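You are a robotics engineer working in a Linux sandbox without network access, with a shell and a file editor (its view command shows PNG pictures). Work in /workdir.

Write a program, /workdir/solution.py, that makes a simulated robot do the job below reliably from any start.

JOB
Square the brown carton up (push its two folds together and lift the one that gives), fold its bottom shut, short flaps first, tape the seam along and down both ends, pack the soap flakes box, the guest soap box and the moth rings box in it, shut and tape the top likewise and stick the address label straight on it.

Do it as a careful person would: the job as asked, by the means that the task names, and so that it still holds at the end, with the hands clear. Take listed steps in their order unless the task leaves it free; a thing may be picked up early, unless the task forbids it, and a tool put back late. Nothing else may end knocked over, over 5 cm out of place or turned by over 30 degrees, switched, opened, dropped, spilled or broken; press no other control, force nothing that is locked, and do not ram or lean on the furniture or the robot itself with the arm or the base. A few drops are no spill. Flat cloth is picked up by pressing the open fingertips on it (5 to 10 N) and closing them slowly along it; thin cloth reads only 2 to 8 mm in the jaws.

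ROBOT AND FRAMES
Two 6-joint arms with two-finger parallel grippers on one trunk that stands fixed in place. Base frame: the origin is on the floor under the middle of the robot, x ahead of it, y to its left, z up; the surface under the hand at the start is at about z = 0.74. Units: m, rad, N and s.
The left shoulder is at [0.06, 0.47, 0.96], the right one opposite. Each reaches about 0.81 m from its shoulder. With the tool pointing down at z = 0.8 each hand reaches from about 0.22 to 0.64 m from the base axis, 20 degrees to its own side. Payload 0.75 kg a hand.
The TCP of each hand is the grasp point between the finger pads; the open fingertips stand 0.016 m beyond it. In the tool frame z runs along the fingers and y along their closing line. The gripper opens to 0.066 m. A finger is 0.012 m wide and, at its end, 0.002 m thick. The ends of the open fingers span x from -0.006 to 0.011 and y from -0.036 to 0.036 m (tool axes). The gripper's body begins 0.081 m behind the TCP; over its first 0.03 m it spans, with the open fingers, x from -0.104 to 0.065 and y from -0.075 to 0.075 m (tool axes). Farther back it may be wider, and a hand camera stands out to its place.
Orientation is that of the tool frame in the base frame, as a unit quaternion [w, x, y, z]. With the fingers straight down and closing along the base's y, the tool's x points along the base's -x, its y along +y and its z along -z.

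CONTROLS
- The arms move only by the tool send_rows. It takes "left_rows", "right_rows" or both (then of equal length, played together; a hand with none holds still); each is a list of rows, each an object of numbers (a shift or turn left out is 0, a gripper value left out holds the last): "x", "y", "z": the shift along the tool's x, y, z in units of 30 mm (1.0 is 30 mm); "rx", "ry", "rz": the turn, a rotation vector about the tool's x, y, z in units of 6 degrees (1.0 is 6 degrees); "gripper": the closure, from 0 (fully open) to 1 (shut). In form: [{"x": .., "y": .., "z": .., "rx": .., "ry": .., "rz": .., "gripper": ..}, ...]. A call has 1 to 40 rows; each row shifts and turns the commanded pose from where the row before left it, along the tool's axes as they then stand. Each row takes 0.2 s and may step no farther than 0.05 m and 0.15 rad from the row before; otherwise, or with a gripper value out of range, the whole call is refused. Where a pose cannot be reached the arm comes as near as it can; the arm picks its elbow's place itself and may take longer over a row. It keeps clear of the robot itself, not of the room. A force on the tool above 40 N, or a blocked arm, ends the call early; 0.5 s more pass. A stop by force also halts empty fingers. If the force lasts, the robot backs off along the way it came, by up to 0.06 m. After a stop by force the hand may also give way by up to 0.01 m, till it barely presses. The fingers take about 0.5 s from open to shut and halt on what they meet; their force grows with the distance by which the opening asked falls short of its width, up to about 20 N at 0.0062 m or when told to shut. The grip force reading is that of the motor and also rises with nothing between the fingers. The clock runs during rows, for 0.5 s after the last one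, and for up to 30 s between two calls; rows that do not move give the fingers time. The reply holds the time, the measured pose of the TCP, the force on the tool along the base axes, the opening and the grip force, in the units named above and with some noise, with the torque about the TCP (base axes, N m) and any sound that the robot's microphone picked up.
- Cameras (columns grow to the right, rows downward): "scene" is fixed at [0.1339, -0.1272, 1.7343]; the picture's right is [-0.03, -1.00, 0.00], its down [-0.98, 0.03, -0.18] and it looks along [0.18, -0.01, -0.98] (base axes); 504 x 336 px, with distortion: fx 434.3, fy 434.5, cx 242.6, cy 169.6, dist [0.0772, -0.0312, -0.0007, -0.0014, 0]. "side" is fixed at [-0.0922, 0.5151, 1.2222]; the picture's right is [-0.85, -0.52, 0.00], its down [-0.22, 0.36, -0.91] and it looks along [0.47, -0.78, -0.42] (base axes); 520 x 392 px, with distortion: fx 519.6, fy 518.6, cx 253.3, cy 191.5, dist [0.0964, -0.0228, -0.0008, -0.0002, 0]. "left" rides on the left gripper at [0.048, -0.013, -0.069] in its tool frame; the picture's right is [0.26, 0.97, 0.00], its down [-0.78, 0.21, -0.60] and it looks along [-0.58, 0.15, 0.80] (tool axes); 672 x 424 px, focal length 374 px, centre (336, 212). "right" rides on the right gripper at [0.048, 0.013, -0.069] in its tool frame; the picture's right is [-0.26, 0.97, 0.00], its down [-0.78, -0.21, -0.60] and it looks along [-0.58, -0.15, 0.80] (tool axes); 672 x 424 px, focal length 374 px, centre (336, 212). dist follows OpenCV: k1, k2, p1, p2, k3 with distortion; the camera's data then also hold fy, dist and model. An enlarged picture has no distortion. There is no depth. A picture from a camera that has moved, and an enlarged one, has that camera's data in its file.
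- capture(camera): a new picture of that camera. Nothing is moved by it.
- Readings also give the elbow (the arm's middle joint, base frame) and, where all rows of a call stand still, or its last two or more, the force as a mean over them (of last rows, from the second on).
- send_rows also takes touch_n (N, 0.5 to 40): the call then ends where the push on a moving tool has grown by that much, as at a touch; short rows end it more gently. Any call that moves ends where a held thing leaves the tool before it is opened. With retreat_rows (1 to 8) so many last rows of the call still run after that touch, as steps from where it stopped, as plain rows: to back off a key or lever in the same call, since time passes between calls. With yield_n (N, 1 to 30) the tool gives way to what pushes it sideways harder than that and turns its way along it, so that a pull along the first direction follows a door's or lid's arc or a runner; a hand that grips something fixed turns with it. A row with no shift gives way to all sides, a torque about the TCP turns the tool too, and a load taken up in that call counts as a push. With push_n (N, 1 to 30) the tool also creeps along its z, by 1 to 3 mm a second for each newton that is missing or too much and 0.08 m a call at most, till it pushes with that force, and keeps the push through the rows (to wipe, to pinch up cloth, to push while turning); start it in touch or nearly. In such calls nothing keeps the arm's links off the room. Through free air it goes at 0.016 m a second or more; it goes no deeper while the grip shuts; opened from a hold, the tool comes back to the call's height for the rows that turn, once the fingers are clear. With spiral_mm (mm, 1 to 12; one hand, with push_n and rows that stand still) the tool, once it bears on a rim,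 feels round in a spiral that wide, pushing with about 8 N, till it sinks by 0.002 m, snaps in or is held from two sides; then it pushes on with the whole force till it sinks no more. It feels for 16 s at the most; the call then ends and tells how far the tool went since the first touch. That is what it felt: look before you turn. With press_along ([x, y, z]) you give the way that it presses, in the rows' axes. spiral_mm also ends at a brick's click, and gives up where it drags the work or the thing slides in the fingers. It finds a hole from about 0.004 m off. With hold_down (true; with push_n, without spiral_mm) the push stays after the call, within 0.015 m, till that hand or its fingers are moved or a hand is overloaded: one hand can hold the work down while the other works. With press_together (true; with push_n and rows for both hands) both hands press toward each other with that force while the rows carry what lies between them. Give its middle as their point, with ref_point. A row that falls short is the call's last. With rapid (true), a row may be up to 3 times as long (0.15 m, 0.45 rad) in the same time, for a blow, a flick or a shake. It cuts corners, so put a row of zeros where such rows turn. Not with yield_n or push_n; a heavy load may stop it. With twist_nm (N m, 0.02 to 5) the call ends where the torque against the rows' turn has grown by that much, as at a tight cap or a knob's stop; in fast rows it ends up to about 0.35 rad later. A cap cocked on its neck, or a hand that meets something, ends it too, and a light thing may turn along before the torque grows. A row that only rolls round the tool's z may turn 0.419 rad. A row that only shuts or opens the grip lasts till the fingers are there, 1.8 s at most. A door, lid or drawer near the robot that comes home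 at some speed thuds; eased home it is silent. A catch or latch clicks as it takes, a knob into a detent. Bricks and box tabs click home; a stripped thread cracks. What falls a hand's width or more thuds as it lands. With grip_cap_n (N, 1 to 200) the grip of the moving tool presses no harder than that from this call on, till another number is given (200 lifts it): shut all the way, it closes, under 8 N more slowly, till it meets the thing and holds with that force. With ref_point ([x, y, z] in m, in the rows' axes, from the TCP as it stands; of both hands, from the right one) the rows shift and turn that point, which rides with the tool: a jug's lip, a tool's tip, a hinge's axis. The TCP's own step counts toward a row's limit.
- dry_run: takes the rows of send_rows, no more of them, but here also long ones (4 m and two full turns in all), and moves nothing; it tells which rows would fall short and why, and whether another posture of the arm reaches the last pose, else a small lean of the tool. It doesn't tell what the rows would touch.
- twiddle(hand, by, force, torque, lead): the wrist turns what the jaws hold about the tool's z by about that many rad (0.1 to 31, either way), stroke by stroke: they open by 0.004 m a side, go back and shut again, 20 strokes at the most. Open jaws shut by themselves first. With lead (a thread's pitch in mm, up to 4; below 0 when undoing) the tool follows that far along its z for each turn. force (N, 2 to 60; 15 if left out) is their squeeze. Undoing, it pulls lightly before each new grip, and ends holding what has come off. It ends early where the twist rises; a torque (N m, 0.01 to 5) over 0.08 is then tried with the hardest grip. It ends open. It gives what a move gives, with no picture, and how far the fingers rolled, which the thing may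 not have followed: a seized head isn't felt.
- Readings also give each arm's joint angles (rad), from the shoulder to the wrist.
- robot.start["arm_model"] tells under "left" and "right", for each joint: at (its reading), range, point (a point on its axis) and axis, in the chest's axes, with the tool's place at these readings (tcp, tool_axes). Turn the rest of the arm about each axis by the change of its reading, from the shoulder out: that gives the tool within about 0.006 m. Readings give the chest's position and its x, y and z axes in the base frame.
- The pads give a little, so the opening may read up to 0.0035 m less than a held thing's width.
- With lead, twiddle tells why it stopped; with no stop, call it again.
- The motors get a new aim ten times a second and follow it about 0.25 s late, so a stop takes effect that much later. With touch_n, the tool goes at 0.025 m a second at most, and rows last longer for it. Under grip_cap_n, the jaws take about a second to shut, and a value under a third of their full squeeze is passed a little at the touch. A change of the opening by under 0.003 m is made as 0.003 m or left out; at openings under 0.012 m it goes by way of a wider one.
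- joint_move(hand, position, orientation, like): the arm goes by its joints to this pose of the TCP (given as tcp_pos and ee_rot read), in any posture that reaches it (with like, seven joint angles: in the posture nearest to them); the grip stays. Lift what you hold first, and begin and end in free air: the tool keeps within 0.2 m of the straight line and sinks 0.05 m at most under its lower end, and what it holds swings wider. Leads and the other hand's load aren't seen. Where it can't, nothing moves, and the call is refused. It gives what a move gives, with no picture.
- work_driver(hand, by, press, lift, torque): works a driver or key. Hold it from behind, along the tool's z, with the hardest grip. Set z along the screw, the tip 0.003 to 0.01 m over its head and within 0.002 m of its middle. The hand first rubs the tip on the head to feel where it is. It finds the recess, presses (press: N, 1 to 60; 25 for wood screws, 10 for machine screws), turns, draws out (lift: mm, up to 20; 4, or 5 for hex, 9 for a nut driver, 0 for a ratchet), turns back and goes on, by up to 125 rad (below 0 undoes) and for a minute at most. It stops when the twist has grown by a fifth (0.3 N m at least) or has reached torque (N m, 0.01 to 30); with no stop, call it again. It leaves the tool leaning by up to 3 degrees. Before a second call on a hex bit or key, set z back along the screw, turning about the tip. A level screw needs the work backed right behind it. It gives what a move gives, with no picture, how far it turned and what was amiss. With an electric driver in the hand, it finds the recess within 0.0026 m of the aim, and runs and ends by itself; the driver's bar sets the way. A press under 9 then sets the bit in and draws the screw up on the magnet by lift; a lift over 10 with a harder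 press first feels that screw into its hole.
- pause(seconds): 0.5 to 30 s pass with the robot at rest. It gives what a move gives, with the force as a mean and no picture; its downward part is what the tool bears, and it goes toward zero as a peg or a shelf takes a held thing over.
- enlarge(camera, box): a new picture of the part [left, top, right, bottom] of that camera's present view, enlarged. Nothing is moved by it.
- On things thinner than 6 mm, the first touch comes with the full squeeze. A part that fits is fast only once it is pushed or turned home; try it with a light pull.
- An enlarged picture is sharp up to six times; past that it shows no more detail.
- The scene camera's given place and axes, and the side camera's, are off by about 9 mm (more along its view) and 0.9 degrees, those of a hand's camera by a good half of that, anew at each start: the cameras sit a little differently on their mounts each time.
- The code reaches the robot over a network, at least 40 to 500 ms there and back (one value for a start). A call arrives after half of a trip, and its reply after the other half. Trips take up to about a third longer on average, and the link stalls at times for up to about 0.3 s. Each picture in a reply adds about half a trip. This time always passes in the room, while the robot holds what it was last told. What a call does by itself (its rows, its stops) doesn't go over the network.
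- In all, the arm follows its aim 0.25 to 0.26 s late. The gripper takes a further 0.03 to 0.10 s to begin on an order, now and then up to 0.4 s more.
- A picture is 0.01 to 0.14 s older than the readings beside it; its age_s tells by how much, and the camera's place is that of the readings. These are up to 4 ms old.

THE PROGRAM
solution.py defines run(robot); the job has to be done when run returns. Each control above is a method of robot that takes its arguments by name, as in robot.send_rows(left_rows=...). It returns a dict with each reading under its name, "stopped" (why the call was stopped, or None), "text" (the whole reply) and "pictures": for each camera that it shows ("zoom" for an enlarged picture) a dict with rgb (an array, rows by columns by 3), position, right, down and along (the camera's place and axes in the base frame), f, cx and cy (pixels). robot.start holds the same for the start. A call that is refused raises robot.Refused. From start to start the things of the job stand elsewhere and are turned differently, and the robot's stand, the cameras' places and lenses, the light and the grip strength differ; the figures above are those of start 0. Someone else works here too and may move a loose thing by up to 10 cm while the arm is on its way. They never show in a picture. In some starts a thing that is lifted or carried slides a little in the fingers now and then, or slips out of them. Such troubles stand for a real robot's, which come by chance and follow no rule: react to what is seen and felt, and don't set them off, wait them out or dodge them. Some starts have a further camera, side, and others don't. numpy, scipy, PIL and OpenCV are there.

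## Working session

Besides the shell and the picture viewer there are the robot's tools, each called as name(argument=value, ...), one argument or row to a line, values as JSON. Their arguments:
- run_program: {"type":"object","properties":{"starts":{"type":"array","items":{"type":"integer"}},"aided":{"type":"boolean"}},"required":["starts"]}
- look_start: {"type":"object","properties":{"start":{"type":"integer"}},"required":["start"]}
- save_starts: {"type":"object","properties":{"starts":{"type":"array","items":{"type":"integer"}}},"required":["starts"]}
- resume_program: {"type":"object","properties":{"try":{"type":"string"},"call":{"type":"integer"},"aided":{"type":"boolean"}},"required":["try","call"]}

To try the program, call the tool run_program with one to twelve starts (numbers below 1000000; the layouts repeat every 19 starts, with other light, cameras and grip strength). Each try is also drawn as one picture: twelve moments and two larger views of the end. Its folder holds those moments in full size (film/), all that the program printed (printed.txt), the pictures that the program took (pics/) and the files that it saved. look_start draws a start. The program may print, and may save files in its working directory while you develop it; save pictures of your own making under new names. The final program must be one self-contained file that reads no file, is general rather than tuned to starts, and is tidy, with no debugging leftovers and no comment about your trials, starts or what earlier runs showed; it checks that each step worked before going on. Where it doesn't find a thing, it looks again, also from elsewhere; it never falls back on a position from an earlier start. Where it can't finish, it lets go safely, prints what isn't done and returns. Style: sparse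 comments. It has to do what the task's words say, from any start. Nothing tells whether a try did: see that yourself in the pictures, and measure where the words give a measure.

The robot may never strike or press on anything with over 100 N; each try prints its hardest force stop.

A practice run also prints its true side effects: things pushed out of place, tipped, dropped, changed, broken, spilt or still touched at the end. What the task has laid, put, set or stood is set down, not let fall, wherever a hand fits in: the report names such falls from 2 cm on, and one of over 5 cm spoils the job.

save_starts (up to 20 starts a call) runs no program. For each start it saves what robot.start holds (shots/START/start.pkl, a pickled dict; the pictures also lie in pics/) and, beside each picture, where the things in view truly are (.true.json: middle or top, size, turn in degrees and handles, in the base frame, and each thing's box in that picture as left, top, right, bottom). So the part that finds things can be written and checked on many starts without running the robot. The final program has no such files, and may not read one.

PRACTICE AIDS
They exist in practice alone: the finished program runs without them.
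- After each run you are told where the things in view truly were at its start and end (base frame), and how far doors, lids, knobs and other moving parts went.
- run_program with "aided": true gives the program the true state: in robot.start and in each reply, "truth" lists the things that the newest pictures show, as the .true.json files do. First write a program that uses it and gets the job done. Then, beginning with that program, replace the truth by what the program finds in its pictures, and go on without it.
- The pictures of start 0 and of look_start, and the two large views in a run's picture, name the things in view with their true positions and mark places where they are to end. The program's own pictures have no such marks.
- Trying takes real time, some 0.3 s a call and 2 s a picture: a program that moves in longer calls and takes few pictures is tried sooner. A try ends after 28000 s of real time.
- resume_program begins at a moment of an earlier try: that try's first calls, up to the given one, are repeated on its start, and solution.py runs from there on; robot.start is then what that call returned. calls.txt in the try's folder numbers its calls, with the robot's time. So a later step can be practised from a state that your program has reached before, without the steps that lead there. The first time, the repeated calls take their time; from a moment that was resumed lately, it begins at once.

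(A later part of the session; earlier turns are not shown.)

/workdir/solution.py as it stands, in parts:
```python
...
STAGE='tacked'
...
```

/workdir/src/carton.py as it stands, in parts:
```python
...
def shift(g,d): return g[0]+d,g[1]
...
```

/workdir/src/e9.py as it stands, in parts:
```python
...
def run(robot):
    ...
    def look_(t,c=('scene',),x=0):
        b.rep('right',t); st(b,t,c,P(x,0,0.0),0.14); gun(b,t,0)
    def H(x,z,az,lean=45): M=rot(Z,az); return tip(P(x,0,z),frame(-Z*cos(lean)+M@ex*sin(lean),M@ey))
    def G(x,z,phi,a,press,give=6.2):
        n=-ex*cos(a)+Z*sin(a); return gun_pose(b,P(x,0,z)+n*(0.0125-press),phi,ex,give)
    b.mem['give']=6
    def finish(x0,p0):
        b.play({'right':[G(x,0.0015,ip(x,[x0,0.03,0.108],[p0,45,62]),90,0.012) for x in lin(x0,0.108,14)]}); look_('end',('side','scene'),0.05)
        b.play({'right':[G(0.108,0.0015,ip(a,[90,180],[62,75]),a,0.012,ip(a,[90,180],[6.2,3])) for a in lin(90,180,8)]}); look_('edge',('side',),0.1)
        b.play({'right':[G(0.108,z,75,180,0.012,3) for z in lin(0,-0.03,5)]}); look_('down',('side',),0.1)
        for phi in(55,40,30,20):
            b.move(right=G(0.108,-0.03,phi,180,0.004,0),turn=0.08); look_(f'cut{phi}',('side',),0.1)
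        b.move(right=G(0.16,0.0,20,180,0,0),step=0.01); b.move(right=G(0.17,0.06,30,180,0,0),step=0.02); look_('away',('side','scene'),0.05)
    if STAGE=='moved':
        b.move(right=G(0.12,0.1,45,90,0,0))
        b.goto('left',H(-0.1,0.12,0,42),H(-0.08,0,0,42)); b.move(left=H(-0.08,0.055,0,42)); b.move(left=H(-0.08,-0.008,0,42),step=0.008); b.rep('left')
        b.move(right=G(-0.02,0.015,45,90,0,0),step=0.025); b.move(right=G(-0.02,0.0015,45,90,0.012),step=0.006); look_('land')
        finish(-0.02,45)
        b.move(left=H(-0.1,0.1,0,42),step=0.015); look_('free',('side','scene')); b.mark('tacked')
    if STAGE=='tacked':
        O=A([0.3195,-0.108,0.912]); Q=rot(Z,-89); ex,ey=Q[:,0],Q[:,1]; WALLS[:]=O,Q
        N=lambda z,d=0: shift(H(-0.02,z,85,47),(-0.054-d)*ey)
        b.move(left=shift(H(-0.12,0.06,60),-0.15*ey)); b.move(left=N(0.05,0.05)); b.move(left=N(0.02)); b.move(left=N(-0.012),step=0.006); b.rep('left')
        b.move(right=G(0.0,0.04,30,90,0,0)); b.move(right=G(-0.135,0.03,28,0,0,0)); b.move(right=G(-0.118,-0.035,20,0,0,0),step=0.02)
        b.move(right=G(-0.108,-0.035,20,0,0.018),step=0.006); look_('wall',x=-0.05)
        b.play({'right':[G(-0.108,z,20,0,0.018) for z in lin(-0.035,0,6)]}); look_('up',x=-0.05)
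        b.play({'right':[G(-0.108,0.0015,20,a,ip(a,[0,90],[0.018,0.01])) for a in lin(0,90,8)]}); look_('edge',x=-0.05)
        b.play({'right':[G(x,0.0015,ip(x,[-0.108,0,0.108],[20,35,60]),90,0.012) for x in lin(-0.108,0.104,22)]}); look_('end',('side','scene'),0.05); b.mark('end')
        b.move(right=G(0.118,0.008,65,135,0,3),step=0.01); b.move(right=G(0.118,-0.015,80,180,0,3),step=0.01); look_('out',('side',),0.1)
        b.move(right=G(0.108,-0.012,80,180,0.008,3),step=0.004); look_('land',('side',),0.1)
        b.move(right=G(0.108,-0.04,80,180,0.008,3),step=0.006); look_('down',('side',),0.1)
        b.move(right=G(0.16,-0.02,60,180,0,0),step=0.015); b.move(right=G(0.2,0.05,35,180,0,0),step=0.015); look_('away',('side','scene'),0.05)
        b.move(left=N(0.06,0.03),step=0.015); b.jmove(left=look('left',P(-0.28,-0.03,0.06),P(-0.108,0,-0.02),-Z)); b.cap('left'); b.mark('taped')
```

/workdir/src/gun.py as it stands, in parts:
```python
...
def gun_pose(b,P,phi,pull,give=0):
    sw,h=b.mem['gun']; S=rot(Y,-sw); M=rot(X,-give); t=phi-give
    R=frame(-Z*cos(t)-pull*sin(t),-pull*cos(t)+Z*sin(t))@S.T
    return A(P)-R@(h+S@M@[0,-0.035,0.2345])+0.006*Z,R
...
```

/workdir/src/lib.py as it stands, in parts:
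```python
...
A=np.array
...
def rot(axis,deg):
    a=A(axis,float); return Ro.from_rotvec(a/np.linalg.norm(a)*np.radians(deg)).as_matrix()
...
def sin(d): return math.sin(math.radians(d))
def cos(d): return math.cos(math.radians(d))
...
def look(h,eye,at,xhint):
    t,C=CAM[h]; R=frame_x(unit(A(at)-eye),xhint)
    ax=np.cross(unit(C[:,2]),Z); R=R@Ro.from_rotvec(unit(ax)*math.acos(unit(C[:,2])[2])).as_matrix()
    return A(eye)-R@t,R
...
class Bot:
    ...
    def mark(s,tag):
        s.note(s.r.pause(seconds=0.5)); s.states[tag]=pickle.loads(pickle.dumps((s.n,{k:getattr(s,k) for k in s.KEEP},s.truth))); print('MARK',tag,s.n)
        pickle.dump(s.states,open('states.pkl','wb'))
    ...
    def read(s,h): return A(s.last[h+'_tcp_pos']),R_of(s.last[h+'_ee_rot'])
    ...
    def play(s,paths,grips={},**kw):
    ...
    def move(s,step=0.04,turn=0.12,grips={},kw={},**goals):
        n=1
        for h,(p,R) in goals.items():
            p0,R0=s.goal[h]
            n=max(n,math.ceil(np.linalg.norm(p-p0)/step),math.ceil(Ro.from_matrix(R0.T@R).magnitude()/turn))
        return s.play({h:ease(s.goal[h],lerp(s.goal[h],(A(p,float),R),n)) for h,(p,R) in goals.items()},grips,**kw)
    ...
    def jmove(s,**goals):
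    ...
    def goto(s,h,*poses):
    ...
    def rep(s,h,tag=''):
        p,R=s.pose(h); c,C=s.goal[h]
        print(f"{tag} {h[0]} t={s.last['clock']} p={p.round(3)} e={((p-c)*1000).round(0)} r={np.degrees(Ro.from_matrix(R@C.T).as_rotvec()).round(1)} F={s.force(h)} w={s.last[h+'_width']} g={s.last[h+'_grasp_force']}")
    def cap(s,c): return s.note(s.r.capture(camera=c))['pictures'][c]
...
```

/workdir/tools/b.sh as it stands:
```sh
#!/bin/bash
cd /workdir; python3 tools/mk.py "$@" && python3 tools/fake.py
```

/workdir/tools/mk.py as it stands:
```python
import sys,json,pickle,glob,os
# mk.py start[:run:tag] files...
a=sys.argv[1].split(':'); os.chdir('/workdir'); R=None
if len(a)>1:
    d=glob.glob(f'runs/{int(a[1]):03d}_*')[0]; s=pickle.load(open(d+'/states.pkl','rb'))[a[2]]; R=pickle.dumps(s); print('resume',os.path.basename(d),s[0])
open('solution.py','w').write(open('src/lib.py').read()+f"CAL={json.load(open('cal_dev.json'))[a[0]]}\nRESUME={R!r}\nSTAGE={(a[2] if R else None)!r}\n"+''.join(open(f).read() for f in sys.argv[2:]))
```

View /workdir/view/a.png

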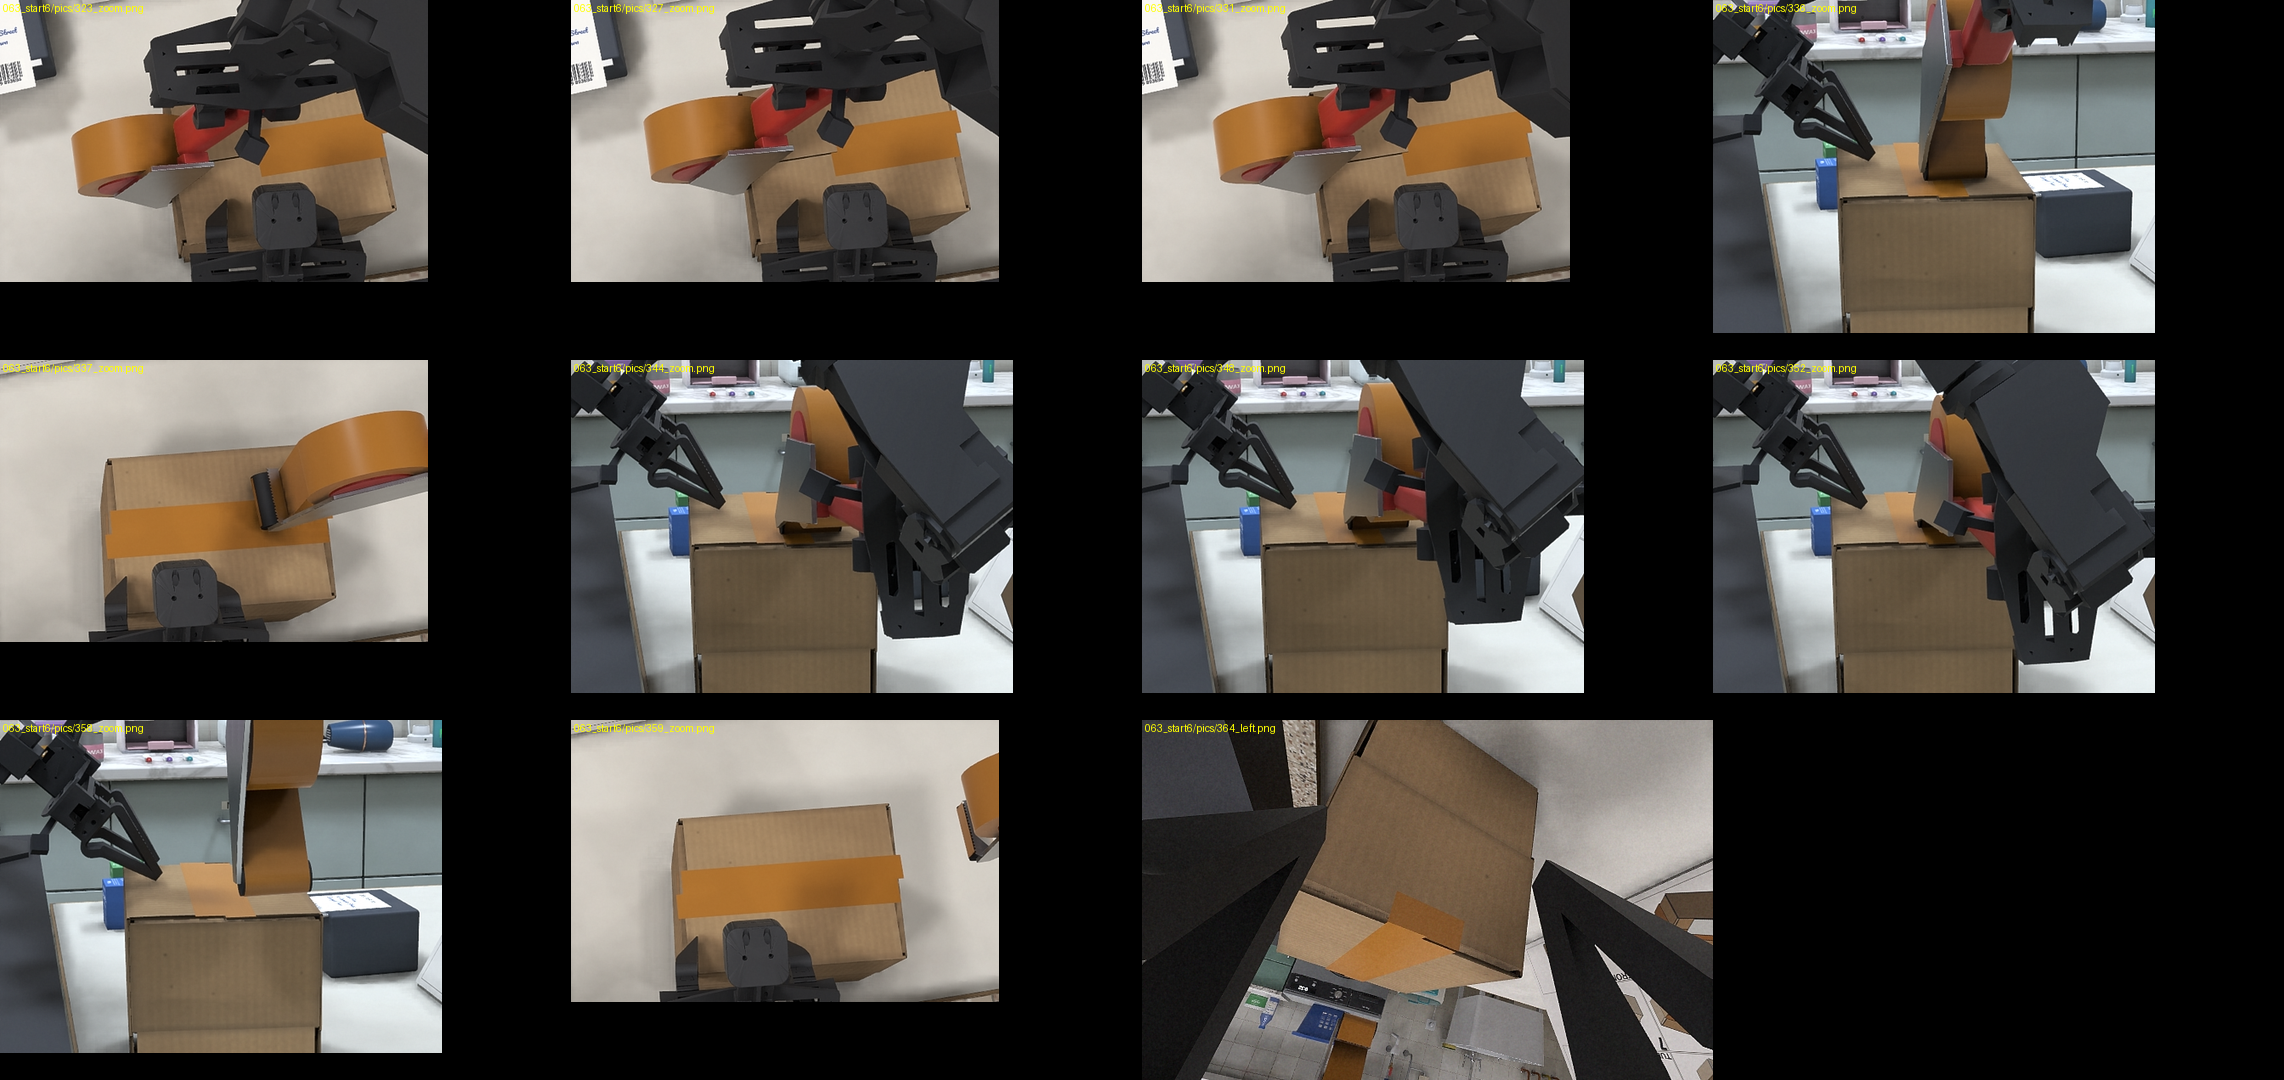

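```bash
cd /workdir
python3 - <<'E'
s=open('/workdir/src/e9.py').read()
s=s[:s.index("    def finish(")]+"""    if STAGE=='moved':
        b.move(right=G(0.12,0.1,45,90,0,0))
        b.goto('left',H(-0.1,0.12,0,42),H(-0.08,0,0,42)); b.move(left=H(-0.08,0.055,0,42)); b.move(left=H(-0.08,-0.012,0,42),step=0.008); b.rep('left')
        b.move(right=G(-0.02,0.015,45,90,0,0),step=0.025); b.move(right=G(-0.02,0.0015,45,90,0.012),step=0.006)
        b.play({'right':[G(x,0.0015,ip(x,[0.03,0.108],[45,60]),90,0.012) for x in lin(-0.02,0.108,14)]}); b.mark('end')
        b.move(right=G(0.122,0.004,65,135,0,4),step=0.008); b.move(right=G(0.118,-0.014,78,180,0,3),step=0.01); look_('out',('side',),0.1)
        b.move(right=G(0.108,-0.01,78,180,0.008,3),step=0.004); look_('land',('side',),0.1)
        b.move(right=G(0.108,-0.04,78,180,0.008,3),step=0.006); look_('down',('side',),0.1)
        b.move(right=G(0.16,-0.02,60,180,0,0),step=0.015); b.move(right=G(0.2,0.05,35,180,0,0),step=0.015); look_('away',('side',),0.05)
        b.move(left=H(-0.1,0.05,0,42),step=0.015); b.mark('tacked')
    O=A([0.319,-0.109,0.912])
    N=lambda z,d=0: shift(H(-0.035,z,80,47),(-0.05-d)*ey)
    def W(z,phi,a,press,give=6.2,x=-0.108):
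        n=-ex*cos(a)+Z*sin(a); return gun_pose(b,P(x,0,z)+n*(0.0125-press),phi,rot(Z,-5*cos(a))@ex,give)
    b.move(left=shift(H(-0.12,0.06,60),-0.15*ey)); b.move(left=N(0.05,0.05)); b.move(left=N(0.02)); b.move(left=N(-0.025),step=0.006); b.rep('left')
    b.move(right=G(0.0,0.04,30,90,0,0)); b.move(right=G(-0.135,0.03,28,0,0,0)); b.move(right=W(-0.04,17,0,0,0,-0.118),step=0.02)
    b.move(right=W(-0.04,16,0,0.018),step=0.006); look_('wall',x=-0.05)
    b.play({'right':[W(z,ip(z,[-0.04,0],[16,21]),0,0.018) for z in lin(-0.04,0,8)]}); look_('up',x=-0.05)
    b.play({'right':[W(0.0015,21,a,ip(a,[0,90],[0.018,0.01])) for a in lin(0,90,8)]}); look_('edge',x=-0.05)
    b.play({'right':[G(x,0.0015,ip(x,[-0.108,0],[21,30]),90,0.012) for x in lin(-0.108,0,12)]}); look_('end')
    b.move(right=G(0.1,0.08,40,90,0,0),step=0.015); look_('away',('side','scene'))
    b.move(left=N(0.06,0.03),step=0.015); b.jmove(left=look('left',P(-0.28,-0.03,0.06),P(-0.108,0,-0.02),-Z)); b.cap('left'); b.mark('taped')
"""
open('/workdir/src/e9.py','w').write(s)
E
tools/b.sh 6:60:moved src/carton.py src/gun.py src/e9.py | grep -v "left walls" | cut -c1-200; python3 -c "
exec(open('src/lib.py').read()); print(rot(Z,-5)@-Y)"
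```

```text
resume 060_start6 210
fake ok
hands 23 @362: b.move(right=G(-0.02,0.015,45,90,0,0),step=0.025); b.move(right=G(-0.02,0.0015,45,90,0.012),step=0.0
hands 22 @374: b.move(right=G(0.0,0.04,30,90,0,0)); b.move(right=G(-0.135,0.03,28,0,0,0)); b.move(right=W(-0.04,17,
hands 23 @375: b.move(right=W(-0.04,16,0,0.018),step=0.006); look_('wall',x=-0.05)
hands 23 @376: b.play({'right':[W(z,ip(z,[-0.04,0],[16,21]),0,0.018) for z in lin(-0.04,0,8)]}); look_('up',x=-0.05
hands 22 @377: b.play({'right':[W(0.0015,21,a,ip(a,[0,90],[0.018,0.01])) for a in lin(0,90,8)]}); look_('edge',x=-0
hands 19 @378: b.play({'right':[G(x,0.0015,ip(x,[-0.108,0],[21,30]),90,0.012) for x in lin(-0.108,0,12)]}); look_('
hands 19 @379: b.move(right=G(0.1,0.08,40,90,0,0),step=0.015); look_('away',('side','scene'))
[-0.0872 -0.9962  0.    ]
```

```bash
cd /workdir && ls && wc -l src/*.py tools/*
```

```text
cal_dev.json
pics
runs
shots
solution.py
src
start0
tools
view
  112 src/base0.py
    8 src/box.py
   93 src/carton.py
   93 src/carton_v1.py
   12 src/e1.py
   17 src/e2.py
   32 src/e3.py
   20 src/e4.py
    5 src/e5.py
   21 src/e6.py
   17 src/e7.py
   18 src/e8.py
   34 src/e9.py
   14 src/geo.py
   37 src/gun.py
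  213 src/lib.py
  170 src/lib_old.py
    2 tools/b.sh
   81 tools/ba.py
   20 tools/dv.py
   63 tools/fake.py
   16 tools/fric.py
   37 tools/kfit.py
    8 tools/kp.py
    2 tools/last.sh
   22 tools/lay.py
    6 tools/mk.py
    3 tools/mk.sh
   16 tools/mont.py
    2 tools/pr.sh
    3 tools/show.sh
   18 tools/t1.py
 1215 total
```

```bash
cd /workdir && cat src/lib.py
```

```text
import numpy as np, json, pickle, cv2, math
from scipy.spatial.transform import Rotation as Ro
np.set_printoptions(precision=4,suppress=True,linewidth=160)
A=np.array
def R_of(q): return Ro.from_quat([q[1],q[2],q[3],q[0]]).as_matrix()
def rot(axis,deg):
    a=A(axis,float); return Ro.from_rotvec(a/np.linalg.norm(a)*np.radians(deg)).as_matrix()
def unit(v): v=A(v,float); return v/np.linalg.norm(v)
def frame(z,y):
    z=unit(z); y=A(y,float); y=unit(y-z*(y@z)); return np.column_stack([np.cross(y,z),y,z])
def frame_x(z,x):
    z=unit(z); x=A(x,float); x=unit(x-z*(x@z)); return np.column_stack([x,np.cross(z,x),z])
def sin(d): return math.sin(math.radians(d))
def cos(d): return math.cos(math.radians(d))
DOWN=np.diag([-1.,1,-1]); X,Y,Z=np.eye(3)
SH={'left':A([0.06,0.47,0.96]),'right':A([0.06,-0.47,0.96])}
SG={'left':-1,'right':1}; WALLS=[]
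LO=A([-3.054,-1.815,0.035,-3.054,-1.8326,-3.054]); HI=A([3.054,1.2217,3.1067,3.054,2.199,3.054])
def Rz(a): c,s=math.cos(a),math.sin(a); return A([[c,-s,0],[s,c,0],[0,0,1.]])
def Ry(a): c,s=math.cos(a),math.sin(a); return A([[c,0,s],[0,1.,0],[-s,0,c]])
def q6(q): return A([q[0],q[1],q[3],q[4],q[5],q[6]])
def fk(h,q):
    g=SG[h]; U=Rz(g*q[0])@Ry(q[1]); e=SH[h]+U@[0.06,0,0.3]; B=U@Ry(q[2]); w=e+0.3*B[:,2]
    R=B@Rz(g*q[3])@Ry(q[4])@Rz(g*q[5]); return w+0.2*R[:,2],R
def ik(h,p,R,flip=False):
    g=SG[h]; w=p-0.2*R[:,2]-SH[h]; a=math.atan2(w[1],w[0]); r=math.hypot(w[0],w[1]); d=math.hypot(r,w[2]); L=math.hypot(.06,.3)
    if d>L+0.3-1e-4 or d<0.03: return None
    q2=math.atan2(r,w[2])-math.acos((L*L+d*d-.09)/(2*L*d))-math.atan2(.06,.3)
    q3=math.pi-math.acos((L*L+.09-d*d)/(2*L*.3))+math.atan2(.06,.3)
    M=(Rz(a)@Ry(q2+q3)).T@R; f=-1 if flip else 1
    q5=f*math.acos(np.clip(M[2,2],-1,1)); q4=math.atan2(f*M[1,2],f*M[0,2]); q7=math.atan2(f*M[2,1],-f*M[2,0])
    return A([g*a,q2,q3,g*q4,q5,g*q7])
def ik_near(h,p,R,q0):
    c=[ik(h,p,R,f) for f in (0,1)]
    if c[0] is None: return None
    c=[q0+(q-q0+np.pi)%(2*np.pi)-np.pi for q in c]
    return min(c,key=lambda q:np.abs(q-q0).sum())
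def okq(q,m=0.05): return q is not None and np.all(q>LO+m) and np.all(q<HI-m)
CAM={'left':(A([0.048,-0.013,-0.069]),A([[0.26,0.97,0],[-0.78,0.21,-0.6],[-0.58,0.15,0.8]]).T),
     'right':(A([0.048,0.013,-0.069]),A([[-0.26,0.97,0],[-0.78,-0.21,-0.6],[-0.58,-0.15,0.8]]).T)}
def look(h,eye,at,xhint):
    t,C=CAM[h]; R=frame_x(unit(A(at)-eye),xhint)
    ax=np.cross(unit(C[:,2]),Z); R=R@Ro.from_rotvec(unit(ax)*math.acos(unit(C[:,2])[2])).as_matrix()
    return A(eye)-R@t,R
def quat(R): x,y,z,w=Ro.from_matrix(R).as_quat(); return [float(w),float(x),float(y),float(z)]
def proj(pic,P):
    P=np.atleast_2d(P)-pic['position']; x=P@pic['right']/(P@pic['along']); y=P@pic['down']/(P@pic['along'])
    if 'dist' in pic:
        k1,k2,p1,p2,k3=pic['dist']; r2=x*x+y*y; g=1+k1*r2+k2*r2*r2
        x,y=x*g+2*p1*x*y+p2*(r2+2*x*x),y*g+p1*(r2+2*y*y)+2*p2*x*y
    return np.column_stack([pic['cx']+pic['f']*x,pic['cy']+pic.get('fy',pic['f'])*y])
def lerp(a,b,n):
    w=Ro.from_matrix(a[1].T@b[1]).as_rotvec()
    return [(a[0]+(b[0]-a[0])*k/n,a[1]@Ro.from_rotvec(w*k/n).as_matrix()) for k in range(1,n+1)]
def ease(start,path):
    t=lerp(([start]+path)[-2],path[-1],8); return path[:-1]+[t[4],t[6],t[7]]
def tip(P,R,y=0): return A(P,float)-R@[0.003,y,0.016],R
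class Counted:
    def __init__(s,r,b): s.r=r; s.b=b; s.Refused=r.Refused
    def __getattr__(s,k):
        def f(**kw):
            r=getattr(s.r,k)(**kw); s.b.n+=1; open('texts.txt','a').write(f'--- {s.b.n} {k}\n'+r['text']+'\n'); return r
        return f
def posture(h,poses,q0):
    best=(-9,-9,None)
    for flip in (0,1):
        q=first=ik(h,*poses[0],flip); m=9
        for g in [poses[0]]+[g for a,b in zip(poses,poses[1:]) for g in lerp(a,b,max(1,math.ceil(gap(a,b))))]:
            q=None if q is None else ik_near(h,*g,q)
            if q is None: m=-8; break
            m=min(m,(q-LO).min(),(HI-q).min(),abs(q[4])-0.1)
        score=min(m,0.25)-0.01*np.abs(first-q0).sum() if first is not None else -8
        if score>best[0]: best=(score,m,first)
    return best[1:]
DEAD=A([3.4,15.,7.5,4.,5.,4.])*1e-3
def sag(q): return A([0,-0.012-0.057*(0.06*math.cos(q[1])+0.3*math.sin(q[1])),-0.006,0,0,0])
def jac(h,q):
    p,R=fk(h,q); J=np.zeros((6,6))
    for i in range(6):
        d=q.copy(); d[i]+=1e-5; p2,R2=fk(h,d); J[:3,i]=(p2-p)/1e-5; J[3:,i]=Ro.from_matrix(R2@R.T).as_rotvec()/1e-5
    return J
def gap(a,b): return max(np.linalg.norm(a[0]-b[0])/0.048,Ro.from_matrix(a[1].T@b[1]).magnitude()/0.145)
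class Bot:
    KEEP=('cmd','goal','qg','bias','fr','mem','lost')
    def __init__(s,robot,cal):
        s.r=Counted(robot,s); s.n=0; s.states={}; s.mem={}; s.last=robot.start; s.truth={}; s.cal={h:A(v) for h,v in cal.items()}
        s.note(s.last)
        if 'left_tcp_pos' not in s.last: s.note(s.r.pause(seconds=0.5))
        s.cmd={}; s.goal={}; s.qg={}; s.bias={}; s.fr={}; s.lost={}; s.log=[]
        for h in SH: s.sync(h)
        if RESUME:
            n,d,T=pickle.loads(RESUME); s.n+=n; s.__dict__.update(d); s.truth={**T,**s.truth}
        else:
            for h in SH: s.anchor(h)
        global BOT; BOT=s
    def mark(s,tag):
        s.note(s.r.pause(seconds=0.5)); s.states[tag]=pickle.loads(pickle.dumps((s.n,{k:getattr(s,k) for k in s.KEEP},s.truth))); print('MARK',tag,s.n)
        pickle.dump(s.states,open('states.pkl','wb'))
    def sync(s,h):
        s.cmd[h]=s.read(h); s.goal[h]=s.pose(h); s.qg[h]=s.q(h); s.bias[h]=np.zeros(6); s.fr[h]=np.zeros(6); s.lost[h]=True
    def anchor(s,h):
        q=s.q(h); p,R=fk(h,q-s.cal[h][:6]+sag(q))
        s.note(s.r.joint_move(hand=h,position=list(map(float,p)),orientation=quat(R),like=list(s.last[h+'_joint angles'])))
        s.sync(h); s.cmd[h]=(p,R); s.lost[h]=False
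    def note(s,r):
        if 'left_tcp_pos' in r: s.last=r
        if r.get('stopped') and not getattr(s,'inplay',0):
            print('STOP idle',r['stopped'])
            for h in SH: s.sync(h)
        for t in r.get('truth',[]) or []: s.truth[t['name']]=t
        return r
    def read(s,h): return A(s.last[h+'_tcp_pos']),R_of(s.last[h+'_ee_rot'])
    def q(s,h):
        q0=q6(s.last[h+'_joint angles']); q=ik_near(h,*s.read(h),q0)
        return (q if q is not None and np.abs(q-q0).max()<0.03 else q0)+s.cal[h][:6]
    def pose(s,h): return fk(h,s.q(h))
    def force(s,h): return A(s.last[h+'_wrist_force'])
    def aim(s,h,P,Q):
        q=ik_near(h,P,Q,s.qg[h])
        if not okq(q,0): raise RuntimeError(f'unreachable {h} {P} {q}')
        s.fr[h]=np.clip(s.fr[h]+(q-s.qg[h])/0.003,-1,1); s.qg[h]=q; s.goal[h]=(P,Q)
        return fk(h,q-s.cal[h][:6]+sag(q)+DEAD*s.fr[h]+s.bias[h])
    def play(s,paths,grips={},**kw):
        n=max(len(p) for p in paths.values()); rows={h:[] for h in paths}
        for i in range(n):
            aims={h:s.aim(h,*p[min(i,len(p)-1)]) for h,p in paths.items()}
            k=max(1,math.ceil(max(gap(s.cmd[h],aims[h]) for h in paths)))
            for h in paths:
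                for p,R in lerp(s.cmd[h],aims[h],k):
                    p0,R0=s.cmd[h]
                    row=dict(zip(('x','y','z','rx','ry','rz'),map(float,[*R0.T@(p-p0)/0.03,*np.degrees(Ro.from_matrix(R0.T@R).as_rotvec())/6])))
                    if h in grips: row['gripper']=float(grips[h])
                    rows[h].append(row); s.cmd[h]=(p,R)
        for i in range(0,len(rows[h]),40):
            s.inplay=1; r=s.note(s.r.send_rows(**{h+'_rows':v[i:i+40] for h,v in rows.items()},**kw)); s.inplay=0
            extra=[l for l in r['text'].split('\n') if not l.startswith(('left_','right_','chest','clock','left joints','right joints','stops so far','stopped in'))]
            s.log+=[(h,s.cmd[h],s.read(h),s.q(h)-s.cal[h][:6],s.force(h),A(r[h+'_moment'])) for h in SH if not s.lost[h] and not r['stopped']]; pickle.dump(s.log,open('log.pkl','wb'))
            if extra: print('TEXT',[l[:200] for l in extra])
            if 'hand out of reach' in r['text']: r['stopped']=r['stopped'] or 'short'
            if r['stopped']:
                print('STOP',r['stopped'][:90])
                for h in paths: s.sync(h)
                break
        return r
    def move(s,step=0.04,turn=0.12,grips={},kw={},**goals):
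        n=1
        for h,(p,R) in goals.items():
            p0,R0=s.goal[h]
            n=max(n,math.ceil(np.linalg.norm(p-p0)/step),math.ceil(Ro.from_matrix(R0.T@R).magnitude()/turn))
        return s.play({h:ease(s.goal[h],lerp(s.goal[h],(A(p,float),R),n)) for h,(p,R) in goals.items()},grips,**kw)
    def by(s,h,d,**kw): return s.move(**{h:(s.goal[h][0]+d,s.goal[h][1])},**kw)
    def grip(s,h,g,**kw): return s.play({h:[s.goal[h]]},{h:g},**kw)
    def jmove(s,**goals):
        qs={}
        for h,g in goals.items():
            if len(g)==6: q=A(g)
            else:
                q=ik(h,*g)
                if not okq(q,0): raise RuntimeError(f'unreachable {h} {g[0]} {q}')
            if s.lost[h]: s.anchor(h)
            qs[h]=q; s.bias[h]=np.zeros(6)
        n=1
        while True:
            paths={h:[fk(h,s.qg[h]+(q-s.qg[h])*k/n) for k in range(n+1)] for h,q in qs.items()}
            if all(gap(a,b)<0.85 for p in paths.values() for a,b in zip(p,p[1:])): break
            n+=1
        return s.play({h:ease(p[0],p[1:]) for h,p in paths.items()})
    def goto(s,h,*poses):
        if len(poses[0])==6: q=A(poses[0])
        else:
            m,q=posture(h,poses,s.qg[h])
            if m<0.02: raise RuntimeError(f'no posture {h} {m} {poses[0][0]} {q}')
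        s.fr[h]=np.clip((q-s.q(h))/0.01,-1,1); qc=q-s.cal[h][:6]+sag(q)+DEAD*s.fr[h]; p,R=fk(h,qc)
        r=s.note(s.r.joint_move(hand=h,position=list(map(float,p)),orientation=quat(R),like=list(map(float,np.insert(qc,2,0)))))
        if r['stopped']: return r
        s.cmd[h]=(p,R); s.goal[h]=fk(h,q); s.qg[h]=q; s.bias[h]=np.zeros(6); s.lost[h]=False
        if np.abs(s.q(h)-q).max()>0.05: print('POSTURE',h,q,s.q(h))
        return r
    def settle(s,*hs,n=3,tol=0.0012):
        for k in range(n):
            off=[h for h in hs if np.linalg.norm(s.goal[h][0]-s.pose(h)[0])>tol]
            if not off: break
            for h in off:
                e=s.qg[h]-s.q(h); e[np.abs(e)<0.001]=0; back=e*s.fr[h]<0
                s.bias[h]=s.bias[h]+e*np.where(back,0.5,0.9); s.fr[h]=np.where(back,np.sign(e)*0.8,s.fr[h])
            s.play({h:[s.goal[h]] for h in off})
    def rep(s,h,tag=''):
        p,R=s.pose(h); c,C=s.goal[h]
        print(f"{tag} {h[0]} t={s.last['clock']} p={p.round(3)} e={((p-c)*1000).round(0)} r={np.degrees(Ro.from_matrix(R@C.T).as_rotvec()).round(1)} F={s.force(h)} w={s.last[h+'_width']} g={s.last[h+'_grasp_force']}")
    def cap(s,c): return s.note(s.r.capture(camera=c))['pictures'][c]
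    def zoom(s,c,box):
        W,H={'scene':(504,336),'side':(520,392)}.get(c,(672,424))
        box=A(box,float); box[[0,2]]+=max(0,-box[0])-max(0,box[2]-W); box[[1,3]]+=max(0,-box[1])-max(0,box[3]-H)
        return s.note(s.r.enlarge(camera=c,box=[int(b) for b in box]))['pictures']['zoom']
    def zat(s,c,P,r):
        if not hasattr(s,'cams'): s.cams={}
        if c not in s.cams: s.cams[c]=s.cap(c)
        pic=s.cams[c]; u,v=proj(pic,P)[0]; k=min(160,r*pic['f']/np.linalg.norm(P-pic['position']))
        return s.zoom(c,[u-1.4*k,v-k,u+1.4*k,v+k])
def st(b,tag='',cams=('scene',),at=None,r=0.2):
    T={}
    for c in cams:
        if at is not None and c in('scene','side'): b.zat(c,A(at),r)
        else: b.cap(c)
    for t in b.note(b.r.pause(seconds=0.5))['truth']: T[t['name']]=t
    c=T.get('brown carton') or {}
    T={n:t for n,t in T.items() if n not in('brown carton left wall','brown carton back wall') or 'brown carton right wall' not in T}
    i=T.get('brown carton inside') or {}
    print(tag,'| C',c.get('centre'),c.get('yaw'),c.get('tilt'),'| in',i.get('top'),i.get('yaw'),'|',' '.join(f"{''.join(w[0] for w in n.split()[2:4]).upper()}={t['now']:.1f}" for n,t in sorted(T.items()) if 'now' in t))
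    return T
def cframe(b):
    t=b.truth['brown carton inside']; Q=rot(Z,t['yaw']); O=A(t['top'])+Q@[0,0.042,0]; O[2]=0.74
    return O,Q
```

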